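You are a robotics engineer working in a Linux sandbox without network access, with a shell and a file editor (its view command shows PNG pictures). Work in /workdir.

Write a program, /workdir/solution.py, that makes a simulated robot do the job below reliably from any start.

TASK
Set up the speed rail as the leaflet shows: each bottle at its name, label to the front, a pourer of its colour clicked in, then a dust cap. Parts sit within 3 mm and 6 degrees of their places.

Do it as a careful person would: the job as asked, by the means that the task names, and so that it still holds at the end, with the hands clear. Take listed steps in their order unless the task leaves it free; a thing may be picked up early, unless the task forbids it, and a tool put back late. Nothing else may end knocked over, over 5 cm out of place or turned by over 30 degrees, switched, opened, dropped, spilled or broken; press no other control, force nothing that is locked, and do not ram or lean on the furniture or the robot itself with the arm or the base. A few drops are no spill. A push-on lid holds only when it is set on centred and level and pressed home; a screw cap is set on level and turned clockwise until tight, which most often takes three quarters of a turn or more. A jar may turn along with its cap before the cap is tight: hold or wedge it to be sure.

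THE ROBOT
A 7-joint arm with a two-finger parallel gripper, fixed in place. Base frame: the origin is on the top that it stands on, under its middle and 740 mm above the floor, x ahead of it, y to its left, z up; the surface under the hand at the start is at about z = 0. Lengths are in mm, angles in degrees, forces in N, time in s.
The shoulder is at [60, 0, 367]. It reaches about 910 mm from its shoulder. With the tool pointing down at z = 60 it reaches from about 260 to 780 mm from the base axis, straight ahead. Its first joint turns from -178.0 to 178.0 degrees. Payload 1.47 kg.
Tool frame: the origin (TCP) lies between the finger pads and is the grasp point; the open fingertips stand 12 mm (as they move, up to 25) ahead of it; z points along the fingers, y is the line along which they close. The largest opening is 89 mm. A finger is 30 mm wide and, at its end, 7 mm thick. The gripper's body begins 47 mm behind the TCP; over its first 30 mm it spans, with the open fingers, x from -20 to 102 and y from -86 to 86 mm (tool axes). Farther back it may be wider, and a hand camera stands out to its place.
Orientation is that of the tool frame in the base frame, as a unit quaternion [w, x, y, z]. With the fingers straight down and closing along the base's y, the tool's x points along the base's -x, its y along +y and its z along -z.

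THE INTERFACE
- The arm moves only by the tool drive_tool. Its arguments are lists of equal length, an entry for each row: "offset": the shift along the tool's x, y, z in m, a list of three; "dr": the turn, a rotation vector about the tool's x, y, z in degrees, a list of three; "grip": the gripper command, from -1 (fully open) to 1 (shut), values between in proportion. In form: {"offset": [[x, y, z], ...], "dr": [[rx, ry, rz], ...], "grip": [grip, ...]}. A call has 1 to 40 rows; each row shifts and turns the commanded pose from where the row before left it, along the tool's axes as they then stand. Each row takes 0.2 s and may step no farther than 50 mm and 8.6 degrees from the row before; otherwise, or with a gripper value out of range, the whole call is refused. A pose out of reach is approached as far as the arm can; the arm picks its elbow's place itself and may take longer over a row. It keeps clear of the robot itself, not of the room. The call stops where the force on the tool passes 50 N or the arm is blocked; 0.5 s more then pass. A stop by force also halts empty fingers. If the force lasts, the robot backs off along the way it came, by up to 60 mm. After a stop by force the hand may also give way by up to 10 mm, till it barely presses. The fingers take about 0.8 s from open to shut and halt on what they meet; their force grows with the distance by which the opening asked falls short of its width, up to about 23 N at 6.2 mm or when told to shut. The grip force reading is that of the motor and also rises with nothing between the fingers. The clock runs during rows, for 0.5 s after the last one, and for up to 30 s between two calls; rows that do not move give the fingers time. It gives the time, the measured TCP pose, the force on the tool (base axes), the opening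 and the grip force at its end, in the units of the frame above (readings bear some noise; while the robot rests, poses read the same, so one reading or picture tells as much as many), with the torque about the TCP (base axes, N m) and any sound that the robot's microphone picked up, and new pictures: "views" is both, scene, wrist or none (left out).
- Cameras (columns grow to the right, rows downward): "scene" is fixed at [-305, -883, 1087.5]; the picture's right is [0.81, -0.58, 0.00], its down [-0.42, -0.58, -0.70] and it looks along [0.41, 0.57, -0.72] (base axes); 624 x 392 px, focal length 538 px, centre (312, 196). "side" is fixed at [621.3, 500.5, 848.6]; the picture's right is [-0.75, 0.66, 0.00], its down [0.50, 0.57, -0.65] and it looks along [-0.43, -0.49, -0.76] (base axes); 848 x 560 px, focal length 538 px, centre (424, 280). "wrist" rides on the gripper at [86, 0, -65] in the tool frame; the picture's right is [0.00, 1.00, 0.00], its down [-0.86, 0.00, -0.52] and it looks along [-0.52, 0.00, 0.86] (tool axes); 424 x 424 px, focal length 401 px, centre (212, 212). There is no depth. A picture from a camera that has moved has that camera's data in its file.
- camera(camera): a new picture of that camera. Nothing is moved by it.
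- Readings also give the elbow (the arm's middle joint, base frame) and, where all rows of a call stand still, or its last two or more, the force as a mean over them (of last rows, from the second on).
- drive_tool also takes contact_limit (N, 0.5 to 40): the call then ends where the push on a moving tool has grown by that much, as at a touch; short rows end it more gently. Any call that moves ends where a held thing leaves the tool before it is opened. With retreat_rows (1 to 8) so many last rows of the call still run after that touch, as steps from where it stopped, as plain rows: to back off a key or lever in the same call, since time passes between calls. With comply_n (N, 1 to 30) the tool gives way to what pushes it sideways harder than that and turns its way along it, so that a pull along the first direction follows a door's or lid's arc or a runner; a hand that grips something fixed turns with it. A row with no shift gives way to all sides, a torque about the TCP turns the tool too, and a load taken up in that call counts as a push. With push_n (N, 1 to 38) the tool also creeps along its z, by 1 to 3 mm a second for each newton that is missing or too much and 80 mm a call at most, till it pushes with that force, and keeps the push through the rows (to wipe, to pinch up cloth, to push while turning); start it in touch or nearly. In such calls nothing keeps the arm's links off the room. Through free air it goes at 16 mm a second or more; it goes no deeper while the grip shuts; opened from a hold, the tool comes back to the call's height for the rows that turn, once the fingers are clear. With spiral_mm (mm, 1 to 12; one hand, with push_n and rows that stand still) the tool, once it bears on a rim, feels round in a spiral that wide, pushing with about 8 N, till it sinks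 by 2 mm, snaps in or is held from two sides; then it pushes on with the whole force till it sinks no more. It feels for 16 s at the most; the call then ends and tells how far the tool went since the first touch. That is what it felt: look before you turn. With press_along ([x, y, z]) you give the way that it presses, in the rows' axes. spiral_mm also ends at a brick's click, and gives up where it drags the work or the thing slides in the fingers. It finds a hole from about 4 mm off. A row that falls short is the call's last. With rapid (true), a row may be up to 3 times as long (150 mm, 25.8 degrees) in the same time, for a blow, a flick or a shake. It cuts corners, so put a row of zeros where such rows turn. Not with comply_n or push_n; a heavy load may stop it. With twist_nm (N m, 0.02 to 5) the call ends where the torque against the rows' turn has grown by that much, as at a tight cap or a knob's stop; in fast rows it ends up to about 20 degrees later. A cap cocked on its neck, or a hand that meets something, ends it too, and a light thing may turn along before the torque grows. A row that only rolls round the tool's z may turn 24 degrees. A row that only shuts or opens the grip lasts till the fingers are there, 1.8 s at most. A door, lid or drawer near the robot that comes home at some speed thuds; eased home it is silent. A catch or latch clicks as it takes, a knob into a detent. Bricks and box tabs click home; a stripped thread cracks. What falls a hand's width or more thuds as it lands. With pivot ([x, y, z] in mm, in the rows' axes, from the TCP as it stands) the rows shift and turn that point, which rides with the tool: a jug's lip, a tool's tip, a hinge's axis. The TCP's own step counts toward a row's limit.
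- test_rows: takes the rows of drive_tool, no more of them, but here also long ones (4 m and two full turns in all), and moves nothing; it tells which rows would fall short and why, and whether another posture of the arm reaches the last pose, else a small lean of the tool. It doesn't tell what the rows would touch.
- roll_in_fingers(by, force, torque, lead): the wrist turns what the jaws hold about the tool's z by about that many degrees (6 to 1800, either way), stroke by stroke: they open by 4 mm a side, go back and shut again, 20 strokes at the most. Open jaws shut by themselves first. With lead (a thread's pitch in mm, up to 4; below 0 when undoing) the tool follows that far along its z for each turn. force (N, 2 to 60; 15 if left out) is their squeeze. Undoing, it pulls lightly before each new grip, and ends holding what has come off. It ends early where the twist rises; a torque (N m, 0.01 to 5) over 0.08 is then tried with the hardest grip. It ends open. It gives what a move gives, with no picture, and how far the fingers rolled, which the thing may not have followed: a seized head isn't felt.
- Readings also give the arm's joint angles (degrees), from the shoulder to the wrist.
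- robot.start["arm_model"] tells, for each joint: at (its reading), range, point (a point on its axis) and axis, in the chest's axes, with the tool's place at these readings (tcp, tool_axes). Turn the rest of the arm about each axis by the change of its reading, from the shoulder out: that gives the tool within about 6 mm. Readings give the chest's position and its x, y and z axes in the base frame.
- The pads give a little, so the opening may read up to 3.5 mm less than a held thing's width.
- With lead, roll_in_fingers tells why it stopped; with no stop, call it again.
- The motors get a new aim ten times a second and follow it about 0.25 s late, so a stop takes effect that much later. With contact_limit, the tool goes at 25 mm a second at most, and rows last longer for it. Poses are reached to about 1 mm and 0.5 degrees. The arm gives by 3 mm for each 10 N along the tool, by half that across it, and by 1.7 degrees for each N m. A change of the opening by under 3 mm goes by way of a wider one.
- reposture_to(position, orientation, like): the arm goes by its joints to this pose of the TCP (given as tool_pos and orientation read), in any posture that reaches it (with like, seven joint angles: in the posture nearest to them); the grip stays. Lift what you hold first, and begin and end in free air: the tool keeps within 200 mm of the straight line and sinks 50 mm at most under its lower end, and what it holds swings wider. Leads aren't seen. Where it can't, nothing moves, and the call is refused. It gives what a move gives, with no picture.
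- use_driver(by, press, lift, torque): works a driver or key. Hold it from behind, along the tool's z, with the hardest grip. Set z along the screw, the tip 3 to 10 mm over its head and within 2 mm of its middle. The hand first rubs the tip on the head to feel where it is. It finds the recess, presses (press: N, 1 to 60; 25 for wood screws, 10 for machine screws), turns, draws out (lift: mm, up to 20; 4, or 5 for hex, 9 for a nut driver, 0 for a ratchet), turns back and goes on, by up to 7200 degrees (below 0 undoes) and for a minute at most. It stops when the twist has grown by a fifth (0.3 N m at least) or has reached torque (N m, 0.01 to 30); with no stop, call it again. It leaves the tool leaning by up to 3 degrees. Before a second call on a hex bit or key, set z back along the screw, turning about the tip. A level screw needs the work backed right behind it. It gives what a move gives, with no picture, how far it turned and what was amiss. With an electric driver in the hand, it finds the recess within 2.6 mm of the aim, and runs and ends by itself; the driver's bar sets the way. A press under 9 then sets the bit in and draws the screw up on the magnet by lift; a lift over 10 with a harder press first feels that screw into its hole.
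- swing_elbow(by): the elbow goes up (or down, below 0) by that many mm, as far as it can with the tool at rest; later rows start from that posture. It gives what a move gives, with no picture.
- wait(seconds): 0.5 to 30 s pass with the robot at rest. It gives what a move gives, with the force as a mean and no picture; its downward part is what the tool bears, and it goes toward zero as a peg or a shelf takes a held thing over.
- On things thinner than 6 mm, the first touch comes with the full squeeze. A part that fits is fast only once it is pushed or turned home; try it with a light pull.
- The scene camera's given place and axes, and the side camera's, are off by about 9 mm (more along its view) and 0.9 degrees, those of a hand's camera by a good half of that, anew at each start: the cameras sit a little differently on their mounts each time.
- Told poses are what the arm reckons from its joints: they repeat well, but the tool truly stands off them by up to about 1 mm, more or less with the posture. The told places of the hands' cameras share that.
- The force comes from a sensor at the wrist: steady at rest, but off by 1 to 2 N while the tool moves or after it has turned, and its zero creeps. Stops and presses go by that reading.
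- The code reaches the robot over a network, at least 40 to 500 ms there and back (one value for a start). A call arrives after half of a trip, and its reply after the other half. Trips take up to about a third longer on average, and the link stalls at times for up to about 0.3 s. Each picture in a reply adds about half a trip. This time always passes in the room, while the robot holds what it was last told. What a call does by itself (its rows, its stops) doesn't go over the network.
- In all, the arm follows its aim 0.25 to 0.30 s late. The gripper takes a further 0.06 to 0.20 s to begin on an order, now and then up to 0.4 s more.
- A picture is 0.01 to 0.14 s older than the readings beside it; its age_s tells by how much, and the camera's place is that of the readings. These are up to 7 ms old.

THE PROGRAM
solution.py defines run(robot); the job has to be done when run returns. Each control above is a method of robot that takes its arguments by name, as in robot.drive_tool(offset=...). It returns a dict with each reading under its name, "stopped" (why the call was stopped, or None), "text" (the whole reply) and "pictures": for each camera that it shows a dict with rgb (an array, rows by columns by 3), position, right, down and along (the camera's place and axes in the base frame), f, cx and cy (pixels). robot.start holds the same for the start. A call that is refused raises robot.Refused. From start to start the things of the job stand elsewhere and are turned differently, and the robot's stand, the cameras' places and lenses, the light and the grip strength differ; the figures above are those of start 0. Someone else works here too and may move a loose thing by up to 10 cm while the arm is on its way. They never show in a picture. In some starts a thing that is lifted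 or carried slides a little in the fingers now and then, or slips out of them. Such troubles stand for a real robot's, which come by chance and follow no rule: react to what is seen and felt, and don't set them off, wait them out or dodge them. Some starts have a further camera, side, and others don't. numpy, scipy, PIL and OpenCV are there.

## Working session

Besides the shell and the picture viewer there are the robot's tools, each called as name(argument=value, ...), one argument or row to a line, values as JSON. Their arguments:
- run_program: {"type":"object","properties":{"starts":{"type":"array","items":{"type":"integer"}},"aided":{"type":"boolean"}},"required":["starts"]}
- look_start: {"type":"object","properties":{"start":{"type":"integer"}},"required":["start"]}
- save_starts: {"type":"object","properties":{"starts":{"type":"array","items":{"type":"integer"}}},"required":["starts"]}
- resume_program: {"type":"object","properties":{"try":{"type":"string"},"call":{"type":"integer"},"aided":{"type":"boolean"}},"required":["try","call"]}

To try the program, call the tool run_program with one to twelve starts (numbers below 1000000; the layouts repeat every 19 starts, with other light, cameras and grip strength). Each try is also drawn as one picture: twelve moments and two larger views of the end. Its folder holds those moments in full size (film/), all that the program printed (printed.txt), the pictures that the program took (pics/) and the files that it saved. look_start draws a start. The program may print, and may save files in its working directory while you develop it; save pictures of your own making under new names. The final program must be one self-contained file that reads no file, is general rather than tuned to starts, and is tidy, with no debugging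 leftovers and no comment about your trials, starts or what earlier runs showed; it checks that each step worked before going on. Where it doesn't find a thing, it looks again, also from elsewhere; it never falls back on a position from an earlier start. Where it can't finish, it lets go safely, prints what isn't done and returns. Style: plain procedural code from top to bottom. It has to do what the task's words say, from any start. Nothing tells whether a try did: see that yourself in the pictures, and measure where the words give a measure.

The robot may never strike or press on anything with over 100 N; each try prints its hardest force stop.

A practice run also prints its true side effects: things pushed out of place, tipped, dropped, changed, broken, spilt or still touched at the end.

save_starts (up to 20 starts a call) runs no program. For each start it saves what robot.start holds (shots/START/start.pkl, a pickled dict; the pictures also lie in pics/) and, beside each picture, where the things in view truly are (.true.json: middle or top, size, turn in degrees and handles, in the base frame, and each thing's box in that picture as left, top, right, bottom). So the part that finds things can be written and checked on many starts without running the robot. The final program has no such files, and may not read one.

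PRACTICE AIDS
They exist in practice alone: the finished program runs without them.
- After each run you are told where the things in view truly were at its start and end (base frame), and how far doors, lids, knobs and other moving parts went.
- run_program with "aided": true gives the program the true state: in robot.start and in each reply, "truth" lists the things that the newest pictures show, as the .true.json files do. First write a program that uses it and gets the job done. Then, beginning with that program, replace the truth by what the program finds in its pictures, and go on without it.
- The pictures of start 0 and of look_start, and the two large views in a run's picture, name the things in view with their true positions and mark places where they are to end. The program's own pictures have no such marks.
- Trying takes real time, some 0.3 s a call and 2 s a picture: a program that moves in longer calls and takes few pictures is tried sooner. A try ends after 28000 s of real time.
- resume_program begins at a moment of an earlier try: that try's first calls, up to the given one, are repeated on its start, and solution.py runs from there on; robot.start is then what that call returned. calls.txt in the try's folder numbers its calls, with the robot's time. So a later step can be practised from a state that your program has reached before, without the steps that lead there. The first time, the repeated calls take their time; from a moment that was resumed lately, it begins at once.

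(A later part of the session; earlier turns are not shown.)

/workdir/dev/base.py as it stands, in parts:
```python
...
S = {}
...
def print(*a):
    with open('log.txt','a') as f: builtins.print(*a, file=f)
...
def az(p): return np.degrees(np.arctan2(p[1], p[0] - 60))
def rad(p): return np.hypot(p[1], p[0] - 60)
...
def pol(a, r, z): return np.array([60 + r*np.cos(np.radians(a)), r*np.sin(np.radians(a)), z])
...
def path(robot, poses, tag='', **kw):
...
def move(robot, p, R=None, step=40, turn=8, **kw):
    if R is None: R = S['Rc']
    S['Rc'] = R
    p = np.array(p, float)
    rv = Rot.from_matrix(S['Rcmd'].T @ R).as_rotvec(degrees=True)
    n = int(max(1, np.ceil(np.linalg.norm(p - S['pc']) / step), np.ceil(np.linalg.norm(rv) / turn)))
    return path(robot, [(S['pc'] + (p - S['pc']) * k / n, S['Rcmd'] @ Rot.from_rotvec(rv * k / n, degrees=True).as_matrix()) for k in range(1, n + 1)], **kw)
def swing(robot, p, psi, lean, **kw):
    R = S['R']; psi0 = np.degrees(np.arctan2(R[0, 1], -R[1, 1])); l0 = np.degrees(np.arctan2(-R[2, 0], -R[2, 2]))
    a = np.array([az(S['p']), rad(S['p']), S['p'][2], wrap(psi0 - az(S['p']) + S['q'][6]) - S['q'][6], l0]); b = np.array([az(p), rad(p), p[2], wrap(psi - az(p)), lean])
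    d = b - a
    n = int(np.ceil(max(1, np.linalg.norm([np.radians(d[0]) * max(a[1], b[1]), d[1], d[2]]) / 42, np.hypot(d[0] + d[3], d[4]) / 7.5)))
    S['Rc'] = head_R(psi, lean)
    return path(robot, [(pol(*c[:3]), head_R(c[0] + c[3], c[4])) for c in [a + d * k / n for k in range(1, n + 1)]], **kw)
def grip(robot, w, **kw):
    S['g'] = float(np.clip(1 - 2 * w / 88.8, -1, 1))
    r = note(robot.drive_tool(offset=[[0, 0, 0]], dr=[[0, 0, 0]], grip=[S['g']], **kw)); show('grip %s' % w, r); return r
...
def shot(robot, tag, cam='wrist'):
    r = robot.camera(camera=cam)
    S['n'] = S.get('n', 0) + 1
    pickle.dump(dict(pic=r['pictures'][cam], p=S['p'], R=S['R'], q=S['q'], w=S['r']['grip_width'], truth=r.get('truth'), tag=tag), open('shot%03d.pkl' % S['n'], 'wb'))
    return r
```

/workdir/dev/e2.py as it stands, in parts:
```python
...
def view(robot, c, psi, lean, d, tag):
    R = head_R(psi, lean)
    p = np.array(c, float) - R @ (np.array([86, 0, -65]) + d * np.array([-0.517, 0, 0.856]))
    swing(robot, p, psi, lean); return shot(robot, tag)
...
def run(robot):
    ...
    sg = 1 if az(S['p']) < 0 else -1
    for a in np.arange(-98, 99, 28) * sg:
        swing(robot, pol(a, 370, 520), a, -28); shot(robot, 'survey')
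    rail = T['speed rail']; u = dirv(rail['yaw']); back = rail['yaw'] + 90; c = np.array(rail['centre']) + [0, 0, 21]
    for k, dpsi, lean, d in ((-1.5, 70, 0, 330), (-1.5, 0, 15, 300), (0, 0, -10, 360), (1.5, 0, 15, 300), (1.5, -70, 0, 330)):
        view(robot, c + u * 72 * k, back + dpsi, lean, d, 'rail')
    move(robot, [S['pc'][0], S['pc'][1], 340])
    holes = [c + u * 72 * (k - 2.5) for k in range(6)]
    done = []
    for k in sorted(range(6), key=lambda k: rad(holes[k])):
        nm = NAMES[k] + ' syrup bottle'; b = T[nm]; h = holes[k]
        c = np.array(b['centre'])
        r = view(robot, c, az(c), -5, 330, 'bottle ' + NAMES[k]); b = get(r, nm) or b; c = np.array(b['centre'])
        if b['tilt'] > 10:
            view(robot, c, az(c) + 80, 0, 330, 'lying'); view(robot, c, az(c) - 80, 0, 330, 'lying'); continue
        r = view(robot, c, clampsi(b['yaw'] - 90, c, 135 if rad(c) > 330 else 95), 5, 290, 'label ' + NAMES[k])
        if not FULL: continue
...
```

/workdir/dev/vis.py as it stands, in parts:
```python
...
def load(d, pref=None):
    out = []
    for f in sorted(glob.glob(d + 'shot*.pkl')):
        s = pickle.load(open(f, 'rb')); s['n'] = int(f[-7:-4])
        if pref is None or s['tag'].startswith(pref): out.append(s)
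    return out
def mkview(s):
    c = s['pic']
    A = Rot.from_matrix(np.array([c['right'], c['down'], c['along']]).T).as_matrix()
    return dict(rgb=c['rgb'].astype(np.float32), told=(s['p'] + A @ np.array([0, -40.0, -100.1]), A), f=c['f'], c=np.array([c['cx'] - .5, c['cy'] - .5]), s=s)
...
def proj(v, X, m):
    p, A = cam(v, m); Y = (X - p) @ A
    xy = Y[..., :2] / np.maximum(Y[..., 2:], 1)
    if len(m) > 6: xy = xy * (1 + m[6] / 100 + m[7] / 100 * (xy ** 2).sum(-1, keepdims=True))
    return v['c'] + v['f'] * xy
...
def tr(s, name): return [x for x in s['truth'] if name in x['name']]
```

View /workdir/tmp/m.png

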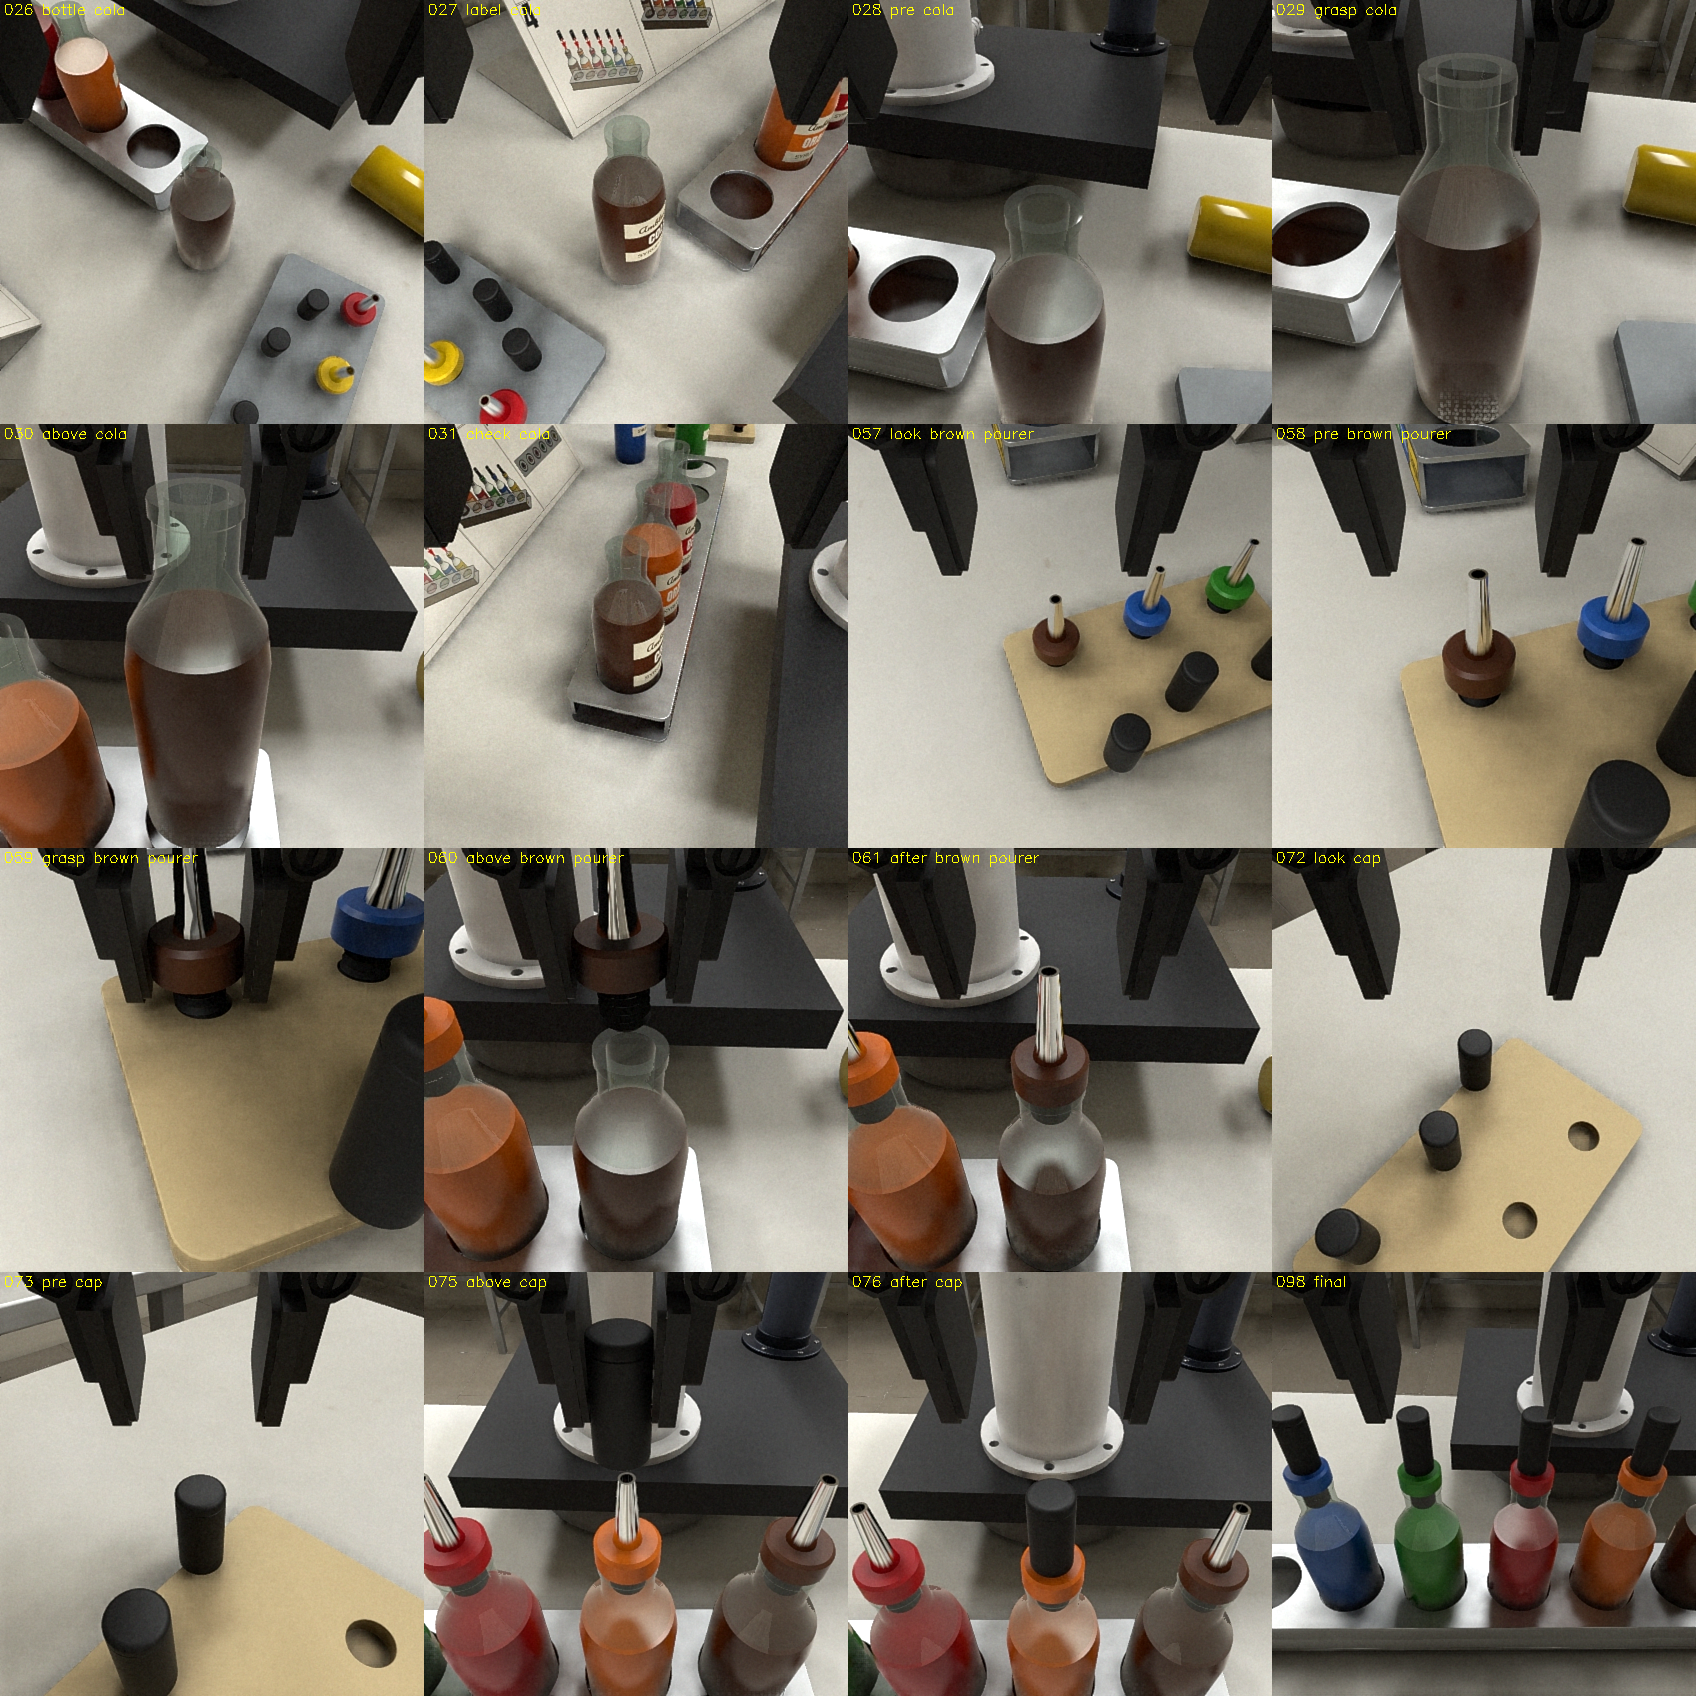

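```bash
cd /workdir; python - <<'E'
import pickle
s=pickle.load(open('shots/0/start.pkl','rb'))
print(s['arm_model']); print([k for k in s])
E
grep -h -B4 -A1 "DROP" runs/00[89]*/log.txt | cut -c1-260 | head -40; ls runs/008_start0 | grep -v shot; ls runs/008_start0/film
```

```text
{'at': [-42.74, 4.4, -3.34, 116.16, 0.31, 59.44, 133.78], 'range': [[-175.0, 175.0], [-116.0, 118.0], [-175.0, 175.0], [-3.0, 181.0], [-175.0, 175.0], [-95.0, 178.0], [-175.0, 175.0]], 'point': [[60.0, 0.0, 0.0], [60.0, 0.0, 0.0], [76.5, -15.3, 292.2], [112.8, -53.0, 288.2], [344.4, -294.1, 180.8], [344.4, -294.1, 180.8], [397.1, -348.9, 83.8]], 'axis': [[0.0, 0.0, 1.0], [0.6786, 0.7345, 0.0], [0.0563, -0.0521, 0.9971], [0.7201, 0.6938, -0.0045], [0.5959, -0.6218, -0.5083], [0.722, 0.6919, 0.0002], [0.0002, 0.0, -1.0]], 'slides': [False, False, False, False, False, False, False], 'tcp': [397.1, -348.9, -66.0], 'tool_axes': [[-1.0, 0.0001, -0.0002], [0.0001, 1.0, 0.0], [0.0002, 0.0, -1.0]]}
['stopped', 'text', 'clock', 'tool_pos', 'orientation', 'contact_force', 'moment', 'grip_width', 'grip_force', 'joint angles', 'elbow', 'chest position', 'chest axes', 'pictures', 'arm_model']
grip 0 511.1 [38.1, -517.6, 54.0] [-81, 45, -12, 98, 11, 52, -7] F [-0.1, 0.0, 0.5] w 18.4 28.1  {'mean force': [-0.03, 0.0, 0.15]}
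   rel cap [([-1.1, -0.4, -21.0], -134.0, 0)] w 18.4
[331.3 -44.7 290. ] 514.3 [106.1, -496.6, 287.6] [-73, 20, -13, 96, 5, 79, 0] F [3.3, -0.1, 0.0] w 0.0 23.2 stopped in row 3: the held thing left the tool; the commanded pose is now the measured one {'heard': 'thud'}
wait 516.8 [99.0, -497.1, 287.3] [-73, 20, -14, 96, 5, 79, 0] F [0.0, 0.0, -0.1] w 0.0 22.8  {'mean force': [-0.15, -0.03, -0.16]}
DROP [{'name': 'dust cap', 'centre': [235.0, -152.0, 183.0], 'size': [19.0, 19.0, 41.0], 'yaw': -75.0, 'tilt': 0, 'foot_top_z': [162.0, 203.0]}, {'name': 'dust cap', 'centre': [186.0, -205.0, 195.0], 'size': [19.0, 19.0, 41.0], 'yaw': -177.0, 'tilt': 0, 'foot_
grip 50 518.3 [99.0, -497.1, 287.2] [-73, 20, -14, 96, 5, 79, 0] F [-0.1, 0.0, -0.1] w 49.6 0.1  {'mean force': [-0.09, 0.0, -0.14]}
--
zero 324.1 [309.1, 124.2, 290.0] [-69, 80, 117, 139, -48, 103, 76] F [-0.1, -0.1, 0.0] w 0.0 15.9  {'mean force': [-0.25, 0.01, -0.01]}
zero 325.3 [309.1, 124.2, 290.0] [-69, 80, 117, 139, -48, 103, 76] F [-0.3, 0.1, 0.0] w 0.0 15.9  {'mean force': [-0.22, 0.06, -0.02]}
[226.1  38.  290. ] 323.0 [309.4, 122.6, 290.0] [-69, 80, 117, 139, -48, 103, 76] F [0.3, -0.3, 0.6] w 0.0 16.2 stopped in row 12: the held thing left the tool; the commanded pose is now the measured one {'heard': 'thud'}
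wait 328.4 [309.1, 124.2, 290.0] [-69, 80, 117, 139, -48, 103, 76] F [0.0, 0.1, -0.1] w 0.0 15.7  {'mean force': [-0.16, 0.09, -0.07]}
DROP red pourer [([306.0, 224.0, 18.0], 70)]
grip 50 330.7 [309.1, 124.2, 289.9] [-69, 80, 117, 139, -48, 103, 76] F [-0.2, 0.2, -0.1] w 50.0 0.1  {'mean force': [-0.09, 0.07, -0.07]}
--
zero 492.8 [337.9, -166.1, 290.9] [16, -19, -43, 135, -12, 74, 10] F [0.0, 0.0, 0.2] w 0.0 20.5  {'mean force': [0.11, 0.02, 0.26]}
zero 493.8 [337.9, -166.1, 290.9] [16, -19, -43, 135, -12, 74, 10] F [0.0, 0.1, 0.4] w 0.0 20.2  {'mean force': [0.11, 0.11, 0.34]}
[245.9  33.1 290. ] 491.8 [338.2, -164.2, 290.7] [16, -19, -43, 135, -12, 74, 10] F [0.6, 0.9, -0.4] w 0.0 20.5 stopped in row 10: the held thing left the tool; the commanded pose is now the measured one {'heard': 'thud'}
wait 496.6 [337.9, -166.1, 290.9] [16, -19, -43, 135, -12, 74, 10] F [0.0, 0.2, 0.2] w 0.0 21.0  {'mean force': [0.1, 0.25, 0.28]}
DROP cap [([298.0, -296.0, 9.0], 90)]
grip 50 498.7 [337.9, -166.1, 290.9] [16, -19, -43, 135, -12, 74, 10] F [0.0, 0.2, 0.1] w 49.6 0.0  {'mean force': [-0.02, 0.26, 0.14]}
calls.txt
film
film.png
log.txt
pics
printed.txt
solution.py
00_0s.png
01_26s.png
02_50s.png
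03_74s.png
04_102s.png
05_132s.png
06_168s.png
07_212s.png
08_270s.png
09_338s.png
10_420s.png
11_503s.png
```

View /workdir/start0/pics/000_side.png

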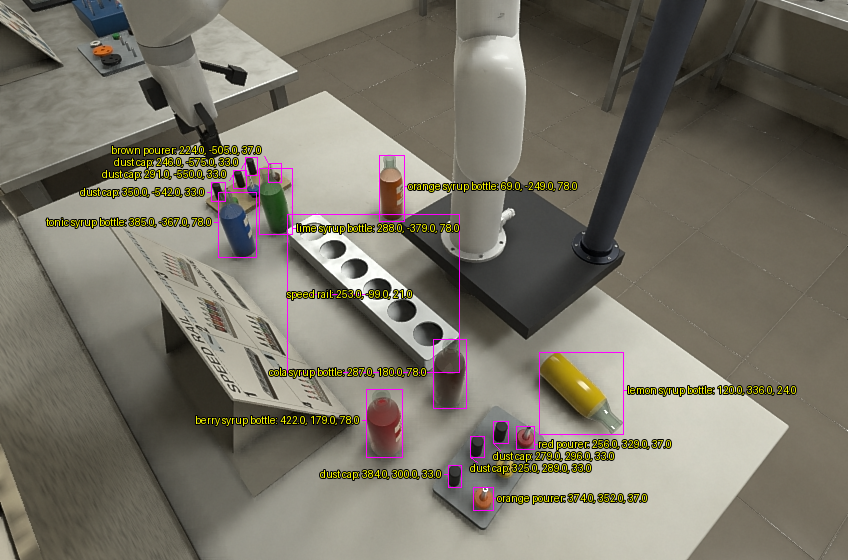

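```bash
cd /workdir; python - <<'E'
s=open('dev/e2.py').read()
head=s[:s.index('    done = []')]
body='''
    if abs(rail['centre'][0] - 253) < 2:
        a = pol(-95, 400, 120)
        for lean in (0, -45):
            for w in (89, 66, 50, 40, 28, 18, 2):
                swing(robot, a, -95, lean); grip(robot, w); move(robot, [a[0], a[1], 36]); move(robot, [a[0], a[1], 5], step=1, contact_limit=3, tag='TOUCH %d %d' % (lean, w))
        move(robot, [a[0], a[1], 340]); grip(robot, 89)
    things = [np.array(x['centre']) for x in robot.start['truth']] + holes
    def spot(c):
        pts = [np.array([x, y, 0.]) for x in range(40, 420, 20) for y in range(-560, 560, 20) if 300 < rad([x, y]) < 520]
        p = max(pts, key=lambda p: min(130, min(np.linalg.norm((p - o)[:2]) for o in things)) - 0.03 * np.linalg.norm(p - c)); things.append(p); return p
    jobs = [('cap', c) for c in caps[:2] + caps[-2:]] + [(n, np.array(T[n]['centre'])) for n in ('brown pourer', 'red pourer', 'orange pourer', 'cola syrup bottle', 'lime syrup bottle') if n in T]
    for nm, c in jobs:
        bot = 'bottle' in nm; psi = az(c) - (0 if bot else 100 * np.sign(az(c)))
        move(robot, [S['pc'][0], S['pc'][1], 345]); swing(robot, [c[0], c[1], 290], psi, 10); grip(robot, 50 if bot else 36)
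        move(robot, [c[0], c[1], 159 if bot else 55 if nm == 'cap' else 45]); grip(robot, 0)
        z = 345 if bot else 290; p = spot(c)
        move(robot, [c[0], c[1], z]); swing(robot, [p[0], p[1], z], az(p), 10 if bot else -20); grip(robot, 89); robot.wait(seconds=3)
        r = view(robot, p, az(p), -25, 400, 'fallen ' + nm)
        t = sorted([x for x in r['truth'] if nm in x['name']], key=lambda x: np.linalg.norm(np.array(x['centre']) - p))
        print('FELL', nm, p, t[:1])
        if t:
            q = np.array(t[0]['centre'])
            if 250 < rad(q) < 600 and q[2] > 0:
                for dp in (-70, 70): view(robot, q, az(q) + dp, 0, 330 if bot else 280, 'close ' + nm)
    move(robot, [S['pc'][0], S['pc'][1], 400])
    for a in np.arange(-98, 99, 28):
        swing(robot, pol(a, 370, 520), a, -28); shot(robot, 'again')
'''
open('dev/e3.py','w').write(head+body)
E
cat dev/base.py dev/e3.py > solution.py
```

```text
(no output)
```

run_program(
  starts=[0,3,7,9],
  aided=true,
)

```text
start 0: the program ran to its end; ended at 430 s after 238 calls; force stops 0; side effects: none; picture: runs/010_start0/film.png
truly, at the start (base frame, mm): speed rail middle [253.0, -99.0, 21.0], turned -88.0 degrees; cola syrup bottle middle [287.0, 180.0, 78.0], turned -76.0 degrees; dust cap middle [246.0, -575.0, 33.0], turned 161.0 degrees; orange syrup bottle middle [69.0, -249.0, 78.0], turned -124.0 degrees; dust cap middle [279.0, 296.0, 33.0], turned -170.0 degrees; berry syrup bottle middle [422.0, 179.0, 78.0], turned -112.0 degrees; dust cap middle [325.0, 289.0, 33.0], turned -79.0 degrees; lime syrup bottle middle [288.0, -379.0, 78.0], turned -60.0 degrees; dust cap middle [291.0, -550.0, 33.0], turned -82.0 degrees; tonic syrup bottle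 middle [385.0, -367.0, 78.0], turned -89.0 degrees; dust cap middle [350.0, -542.0, 33.0], turned -82.0 degrees; lemon syrup bottle middle [120.0, 336.0, 24.0], turned 175.0 degrees; dust cap middle [384.0, 300.0, 33.0], turned -79.0 degrees; brown pourer middle [224.0, -505.0, 37.0], turned -172.0 degrees; orange pourer middle [374.0, 352.0, 37.0], turned -169.0 degrees; red pourer middle [256.0, 329.0, 37.0], turned -169.0 degrees
truly, at the end (base frame, mm): speed rail middle [253.0, -99.0, 21.0], turned -88.0 degrees; cola syrup bottle middle [64.0, 541.0, 24.0], turned -30.0 degrees; dust cap middle [107.0, -350.0, 9.0], turned -15.0 degrees; orange syrup bottle middle [66.0, -251.0, 78.0], turned -124.0 degrees; dust cap middle [289.0, 382.0, 9.0], turned -59.0 degrees; berry syrup bottle middle [422.0, 179.0, 78.0], turned -112.0 degrees; dust cap middle [325.0, 288.0, 33.0], turned -79.0 degrees; lime syrup bottle middle [39.0, -360.0, 78.0], turned -95.0 degrees; dust cap middle [290.0, -549.0, 33.0], turned -83.0 degrees; tonic syrup bottle middle [385.0, -367.0, 78.0], turned -89.0 degrees; dust cap middle [130.0, -246.0, 9.0], turned 161.0 degrees; lemon syrup bottle middle [119.0, 337.0, 24.0], turned 178.0 degrees; dust cap middle [356.0, 23.0, 9.0], turned -77.0 degrees; brown pourer middle [406.0, 1.0, 14.0], turned 91.0 degrees; orange pourer middle [344.0, -51.0, 14.0], turned 23.0 degrees; red pourer middle [532.0, 584.0, 18.0], turned -83.0 degrees

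start 3: the program ran to its end; ended at 477 s after 235 calls; force stops 0; side effects: sr dust on the floor; picture: runs/010_start3/film.png
truly, at the start (base frame, mm): speed rail middle [252.0, 103.0, 21.0], turned -102.0 degrees; cola syrup bottle middle [287.0, 380.0, 78.0], turned -76.0 degrees; dust cap middle [227.0, -326.0, 33.0], turned 66.0 degrees; orange syrup bottle middle [172.0, -177.0, 78.0], turned -101.0 degrees; dust cap middle [237.0, 519.0, 33.0], turned -109.0 degrees; berry syrup bottle middle [386.0, 354.0, 78.0], turned -92.0 degrees; dust cap middle [294.0, 500.0, 33.0], turned -109.0 degrees; lime syrup bottle middle [267.0, -182.0, 78.0], turned -61.0 degrees; dust cap middle [266.0, -346.0, 33.0], turned -116.0 degrees; tonic syrup bottle middle [352.0, -173.0, 78.0], turned -115.0 degrees; dust cap middle [303.0, -379.0, 33.0], turned -153.0 degrees; lemon syrup bottle middle [88.0, 393.0, 78.0], turned -117.0 degrees; dust cap middle [350.0, 480.0, 33.0], turned -109.0 degrees; brown pourer middle [235.0, -273.0, 37.0], turned 154.0 degrees; orange pourer middle [368.0, 530.0, 37.0], turned 161.0 degrees; red pourer middle [255.0, 570.0, 37.0], turned 161.0 degrees
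truly, at the end (base frame, mm): speed rail middle [252.0, 103.0, 21.0], turned -102.0 degrees; cola syrup bottle middle [488.0, -230.0, 24.0], turned 125.0 degrees; dust cap middle [251.0, 45.0, -731.0], turned -139.0 degrees; orange syrup bottle middle [172.0, -177.0, 78.0], turned -101.0 degrees; dust cap middle [364.0, 88.0, 9.0], turned 54.0 degrees; berry syrup bottle middle [386.0, 354.0, 78.0], turned -92.0 degrees; dust cap middle [293.0, 500.0, 33.0], turned -109.0 degrees; lime syrup bottle middle [234.0, -541.0, 24.0], turned -64.0 degrees; dust cap middle [266.0, -346.0, 33.0], turned -116.0 degrees; tonic syrup bottle middle [352.0, -173.0, 78.0], turned -115.0 degrees; dust cap middle [192.0, -348.0, 9.0], turned -116.0 degrees; lemon syrup bottle middle [88.0, 393.0, 78.0], turned -117.0 degrees; dust cap middle [428.0, 77.0, 9.0], turned 167.0 degrees; brown pourer middle [33.0, -136.0, 14.0], turned 1.0 degrees; orange pourer middle [196.0, 244.0, 14.0], turned -33.0 degrees; red pourer middle [56.0, 512.0, 14.0], turned -102.0 degrees

start 7: the program ran to its end; ended at 314 s after 168 calls; force stops 0; side effects: none; picture: runs/010_start7/film.png
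truly, at the start (base frame, mm): speed rail middle [275.0, 0.0, 21.0], turned -86.0 degrees; cola syrup bottle middle [377.0, 186.0, 78.0], turned -87.0 degrees; dust cap middle [249.0, -428.0, 33.0], turned -102.0 degrees; orange syrup bottle middle [127.0, -187.0, 78.0], turned -85.0 degrees; dust cap middle [178.0, 359.0, 33.0], turned 101.0 degrees; berry syrup bottle middle [290.0, 282.0, 78.0], turned -70.0 degrees; dust cap middle [239.0, 366.0, 33.0], turned -92.0 degrees; lime syrup bottle middle [154.0, -278.0, 78.0], turned -48.0 degrees; dust cap middle [307.0, -441.0, 33.0], turned -102.0 degrees; tonic syrup bottle middle [447.0, -264.0, 78.0], turned -91.0 degrees; dust cap middle [366.0, -454.0, 33.0], turned -102.0 degrees; lemon syrup bottle middle [103.0, 258.0, 78.0], turned -146.0 degrees; dust cap middle [299.0, 364.0, 33.0], turned -92.0 degrees; brown pourer middle [260.0, -376.0, 37.0], turned 168.0 degrees; orange pourer middle [300.0, 417.0, 37.0], turned 178.0 degrees; red pourer middle [180.0, 421.0, 37.0], turned 178.0 degrees
truly, at the end (base frame, mm): speed rail middle [275.0, 0.0, 21.0], turned -86.0 degrees; cola syrup bottle middle [588.0, -333.0, 24.0], turned -147.0 degrees; dust cap middle [83.0, -247.0, 9.0], turned -142.0 degrees; orange syrup bottle middle [127.0, -187.0, 78.0], turned -85.0 degrees; dust cap middle [-27.0, 228.0, 9.0], turned 159.0 degrees; berry syrup bottle middle [290.0, 282.0, 78.0], turned -71.0 degrees; dust cap middle [238.0, 366.0, 33.0], turned -92.0 degrees; lime syrup bottle middle [32.0, -416.0, 24.0], turned -76.0 degrees; dust cap middle [307.0, -441.0, 33.0], turned -102.0 degrees; tonic syrup bottle middle [447.0, -264.0, 78.0], turned -91.0 degrees; dust cap middle [-83.0, -489.0, 9.0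], turned 157.0 degrees; lemon syrup bottle middle [103.0, 258.0, 78.0], turned -146.0 degrees; dust cap middle [58.0, 362.0, 9.0], turned 163.0 degrees; brown pourer middle [355.0, -32.0, 14.0], turned -71.0 degrees; orange pourer middle [319.0, 151.0, 14.0], turned 22.0 degrees; red pourer middle [348.0, 75.0, 18.0], turned 155.0 degrees

start 9: the program ran to its end; ended at 333 s after 168 calls; force stops 0; side effects: sr pourer cola on the floor; picture: runs/010_start9/film.png
truly, at the start (base frame, mm): speed rail middle [266.0, -4.0, 21.0], turned -93.0 degrees; cola syrup bottle middle [292.0, 286.0, 78.0], turned -75.0 degrees; dust cap middle [199.0, -441.0, 33.0], turned -82.0 degrees; orange syrup bottle middle [106.0, -257.0, 78.0], turned -122.0 degrees; dust cap middle [144.0, 381.0, 33.0], turned 146.0 degrees; berry syrup bottle middle [387.0, 268.0, 78.0], turned -86.0 degrees; dust cap middle [211.0, 392.0, 33.0], turned -97.0 degrees; lime syrup bottle middle [287.0, -280.0, 78.0], turned -59.0 degrees; dust cap middle [253.0, -435.0, 33.0], turned -102.0 degrees; tonic syrup bottle middle [437.0, -263.0, 78.0], turned -113.0 degrees; dust cap middle [290.0, -462.0, 33.0], turned 61.0 degrees; lemon syrup bottle middle [136.0, 248.0, 78.0], turned -152.0 degrees; dust cap middle [273.0, 381.0, 33.0], turned 25.0 degrees; brown pourer middle [206.0, -370.0, 37.0], turned 168.0 degrees; orange pourer middle [261.0, 431.0, 37.0], turned 172.0 degrees; red pourer middle [142.0, 447.0, 37.0], turned 172.0 degrees
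truly, at the end (base frame, mm): speed rail middle [266.0, -4.0, 21.0], turned -93.0 degrees; cola syrup bottle middle [420.0, -129.0, 24.0], turned -173.0 degrees; dust cap middle [-68.0, -605.0, 9.0], turned 120.0 degrees; orange syrup bottle middle [106.0, -257.0, 78.0], turned -122.0 degrees; dust cap middle [406.0, 101.0, 9.0], turned -91.0 degrees; berry syrup bottle middle [387.0, 268.0, 78.0], turned -86.0 degrees; dust cap middle [211.0, 391.0, 33.0], turned -97.0 degrees; lime syrup bottle middle [283.0, -512.0, 28.0], turned -45.0 degrees; dust cap middle [253.0, -435.0, 33.0], turned -102.0 degrees; tonic syrup bottle middle [437.0, -263.0, 78.0], turned -113.0 degrees; dust cap middle [328.0, -15.0, 9.0], turned 134.0 degrees; lemon syrup bottle middle [136.0, 248.0, 78.0], turned -152.0 degrees; dust cap middle [67.0, 141.0, 9.0], turned -158.0 degrees; brown pourer middle [-530.0, -559.0, -726.0], turned -10.0 degrees; orange pourer middle [306.0, 359.0, 14.0], turned 143.0 degrees; red pourer middle [53.0, 360.0, 18.0], turned -96.0 degrees
```

```bash
cd /workdir; grep -h "TOUCH" runs/010_start0/log.txt | cut -c1-150; grep -h FELL runs/010*/log.txt | sed "s/'name'.*'centre'//; s/'size[^y]*//" | cut -c1-150; python - <<'E'
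import sys; sys.path.insert(0,'dev')
from vis import *
ims=[]
for d in sorted(glob.glob('runs/010*/')):
    for s in load(d,'close cap'):
        v=mkview(s)
        for t in tr(s,'cap'):
            uv=proj(v,np.array(t['centre']),np.zeros(6))
            if t['tilt']>60 and np.abs(uv-212).max()<60:
                im=np.clip(v['rgb']*(230/np.percentile(v['rgb'],97)),0,255)
                im=(255*(im/255)**0.6).astype(np.uint8)
                ims.append(cv2.resize(cv2.getRectSubPix(im[...,::-1].copy(),(100,100),tuple(uv)),None,fx=3,fy=3,interpolation=cv2.INTER_CUBIC))
ims=ims[:24]
while len(ims)%6: ims.append(ims[0]*0)
cv2.imwrite('tmp/m.png',np.vstack([np.hstack(ims[i:i+6]) for i in range(0,len(ims),6)]))
E
```

```text
TOUCH 0 89[  25.1 -398.5    5. ] 42.6 [24.9, -397.0, 12.3] [-65, 35, -21, 136, 51, 15, -38] F [0.0, 0.2, 0.5] w 88.8 0.2 stopped in row 25: the force 
TOUCH 0 66[  25.1 -398.5    5. ] 50.8 [25.4, -398.5, 19.5] [-64, 34, -22, 136, 50, 16, -37] F [0.2, 0.4, 0.6] w 65.9 0.2 stopped in row 19: the force 
TOUCH 0 50[  25.1 -398.5    5. ] 58.5 [25.1, -399.1, 22.9] [-63, 34, -23, 136, 49, 17, -37] F [0.2, 0.2, 0.4] w 50.0 0.1 stopped in row 16: the force 
TOUCH 0 40[  25.1 -398.5    5. ] 65.9 [25.0, -398.1, 24.4] [-63, 33, -23, 137, 50, 16, -37] F [0.0, -0.1, 0.5] w 39.9 0.1 stopped in row 14: the force
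TOUCH 0 28[  25.1 -398.5    5. ] 73.0 [25.2, -398.7, 25.0] [-63, 33, -24, 137, 49, 17, -36] F [0.0, -0.3, 0.3] w 27.9 0.0 stopped in row 13: the force
TOUCH 0 18[  25.1 -398.5    5. ] 80.0 [24.7, -398.5, 25.4] [-63, 33, -24, 137, 49, 17, -36] F [-0.2, 0.0, 0.5] w 18.1 0.1 stopped in row 13: the force
TOUCH 0 2[  25.1 -398.5    5. ] 87.1 [25.6, -398.6, 24.8] [-63, 33, -24, 137, 49, 17, -36] F [-0.2, 0.1, 0.5] w 2.1 0.1 stopped in row 13: the force o
TOUCH -45 89[  25.1 -398.5    5. ] 96.9 [24.9, -397.8, 19.4] [-36, 46, -41, 148, 174, 46, -137] F [0.3, 0.3, 0.5] w 88.8 0.4 stopped in row 19: the fo
TOUCH -45 66[  25.1 -398.5    5. ] 106.2 [24.3, -398.6, 24.5] [-33, 48, -44, 149, 174, 46, -134] F [0.2, -0.2, 1.0] w 65.9 0.2 stopped in row 22: the 
TOUCH -45 50[  25.1 -398.5    5. ] 115.1 [25.2, -399.0, 26.9] [-32, 47, -45, 148, 173, 45, -133] F [0.0, 0.3, 0.6] w 49.6 0.1 stopped in row 21: the f
TOUCH -45 40[  25.1 -398.5    5. ] 121.6 [25.5, -398.8, 27.7] [-32, 47, -45, 149, 173, 45, -133] F [-0.2, 0.2, 0.5] w 39.7 0.0 stopped in row 11: the 
TOUCH -45 28[  25.1 -398.5    5. ] 128.2 [25.1, -398.4, 28.1] [-31, 47, -45, 149, 173, 45, -133] F [-0.2, -0.1, 0.8] w 27.5 0.1 stopped in row 10: the
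TOUCH -45 18[  25.1 -398.5    5. ] 134.7 [25.2, -398.1, 28.3] [-30, 48, -45, 149, 173, 45, -132] F [-0.2, -0.2, 0.5] w 17.6 0.1 stopped in row 10: the
TOUCH -45 2[  25.1 -398.5    5. ] 140.7 [14.8, -404.2, 49.9] [-29, 45, -50, 150, 171, 43, -132] F [0.0, -0.1, 0.1] w 1.7 0.0 stopped in row 7: the arm
FELL cap [  80. -500.    0.] [{: [107.0, -350.0, 9.0], yaw': -15.0, 'tilt': 89, 'foot_top_z': [-3.0, 22.0]}]
FELL cap [280. 460.   0.] [{: [188.0, 411.0, 9.0], yaw': -17.0, 'tilt': 89, 'foot_top_z': [-4.0, 23.0]}]
FELL cap [ 140. -380.    0.] [{: [107.0, -350.0, 9.0], yaw': -15.0, 'tilt': 89, 'foot_top_z': [-3.0, 22.0]}]
FELL cap [380.  40.   0.] [{: [356.0, 23.0, 9.0], yaw': -77.0, 'tilt': 89, 'foot_top_z': [0.0, 19.0]}]
FELL brown pourer [ 400. -220.    0.] [{: [418.0, -90.0, 14.0], yaw': 52.0, 'tilt': 89, 'foot_top_z': [-6.0, 34.0]}]
FELL red pourer [140. 480.   0.] [{: [238.0, 447.0, 14.0], yaw': -16.0, 'tilt': 90, 'foot_top_z': [-6.0, 34.0]}]
FELL orange pourer [400. -80.   0.] [{: [344.0, -51.0, 14.0], yaw': 23.0, 'tilt': 90, 'foot_top_z': [-2.0, 31.0]}]
FELL cola syrup bottle [ 40. 420.   0.] [{: [64.0, 541.0, 24.0], yaw': -30.0, 'tilt': 92, 'foot_top_z': [-14.0, 62.0]}]
FELL lime syrup bottle [  40. -360.    0.] [{: [39.0, -360.0, 78.0], yaw': -95.0, 'tilt': 0, 'foot_top_z': [0.0, 156.0]}]
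FELL cap [ 120. -400.    0.] [{: [120.0, -403.0, 9.0], yaw': -9.0, 'tilt': 89, 'foot_top_z': [-4.0, 23.0]}]
FELL cap [400. 160.   0.] [{: [364.0, 88.0, 9.0], yaw': 54.0, 'tilt': 89, 'foot_top_z': [-3.0, 22.0]}]
FELL cap [ 220. -480.    0.] [{: [163.0, -383.0, 9.0], yaw': -172.0, 'tilt': 89, 'foot_top_z': [-3.0, 22.0]}]
FELL cap [380.  20.   0.] [{: [364.0, 88.0, 9.0], yaw': 54.0, 'tilt': 89, 'foot_top_z': [-3.0, 22.0]}]
FELL brown pourer [  40. -300.    0.] [{: [33.0, -136.0, 14.0], yaw': 1.0, 'tilt': 90, 'foot_top_z': [-2.0, 30.0]}]
FELL red pourer [ 40. 500.   0.] [{: [56.0, 512.0, 14.0], yaw': -102.0, 'tilt': 90, 'foot_top_z': [-6.0, 34.0]}]
FELL orange pourer [180. 320.   0.] [{: [196.0, 244.0, 14.0], yaw': -33.0, 'tilt': 90, 'foot_top_z': [-5.0, 33.0]}]
FELL cola syrup bottle [ 400. -300.    0.] [{: [488.0, -230.0, 24.0], yaw': 125.0, 'tilt': 91, 'foot_top_z': [-12.0, 61.0]}]
FELL lime syrup bottle [  40. -500.    0.] [{: [234.0, -541.0, 24.0], yaw': -64.0, 'tilt': 91, 'foot_top_z': [-11.0, 60.0]}]
FELL cap [ 140. -500.    0.] [{: [307.0, -441.0, 33.0], yaw': -102.0, 'tilt': 0, 'foot_top_z': [12.0, 53.0]}]
FELL cap [ 40. 380.   0.] [{: [-27.0, 228.0, 9.0], yaw': 159.0, 'tilt': 90, 'foot_top_z': [-3.0, 22.0]}]
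FELL cap [  60. -380.    0.] [{: [83.0, -247.0, 9.0], yaw': -142.0, 'tilt': 90, 'foot_top_z': [-1.0, 20.0]}]
FELL cap [ 80. 500.   0.] [{: [58.0, 362.0, 9.0], yaw': 163.0, 'tilt': 89, 'foot_top_z': [0.0, 19.0]}]
FELL brown pourer [400. -60.   0.] [{: [355.0, -32.0, 14.0], yaw': -71.0, 'tilt': 90, 'foot_top_z': [-6.0, 34.0]}]
FELL red pourer [400.  60.   0.] [{: [348.0, 75.0, 18.0], yaw': 155.0, 'tilt': 70, 'foot_top_z': [-10.0, 45.0]}]
FELL orange pourer [400. 300.   0.] [{: [319.0, 151.0, 14.0], yaw': 22.0, 'tilt': 90, 'foot_top_z': [-5.0, 33.0]}]
FELL cola syrup bottle [ 340. -300.    0.] [{: [588.0, -333.0, 24.0], yaw': -147.0, 'tilt': 92, 'foot_top_z': [-14.0, 62.0]}]
FELL lime syrup bottle [ 160. -380.    0.] [{: [32.0, -416.0, 24.0], yaw': -76.0, 'tilt': 92, 'foot_top_z': [-10.0, 58.0]}]
FELL cap [  80. -500.    0.] [{: [-68.0, -605.0, 9.0], yaw': 120.0, 'tilt': 89, 'foot_top_z': [-4.0, 23.0]}]
FELL cap [400. 120.   0.] [{: [406.0, 101.0, 9.0], yaw': -91.0, 'tilt': 90, 'foot_top_z': [-3.0, 22.0]}]
FELL cap [ 400. -120.    0.] [{: [328.0, -15.0, 9.0], yaw': 134.0, 'tilt': 90, 'foot_top_z': [-1.0, 20.0]}]
FELL cap [ 40. 320.   0.] [{: [67.0, 141.0, 9.0], yaw': -158.0, 'tilt': 89, 'foot_top_z': [-3.0, 22.0]}]
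FELL brown pourer [  40. -380.    0.] [{: [-530.0, -559.0, -726.0], yaw': -10.0, 'tilt': 90, 'foot_top_z': [-742.0, -710.0]}]
FELL red pourer [ 40. 500.   0.] [{: [53.0, 360.0, 18.0], yaw': -96.0, 'tilt': 70, 'foot_top_z': [-8.0, 43.0]}]
FELL orange pourer [400. 380.   0.] [{: [306.0, 359.0, 14.0], yaw': 143.0, 'tilt': 90, 'foot_top_z': [-4.0, 32.0]}]
FELL cola syrup bottle [400.   0.   0.] [{: [420.0, -129.0, 24.0], yaw': -173.0, 'tilt': 91, 'foot_top_z': [-11.0, 60.0]}]
FELL lime syrup bottle [ 400. -380.    0.] [{: [283.0, -512.0, 28.0], yaw': -45.0, 'tilt': 100, 'foot_top_z': [-16.0, 73.0]}]
```

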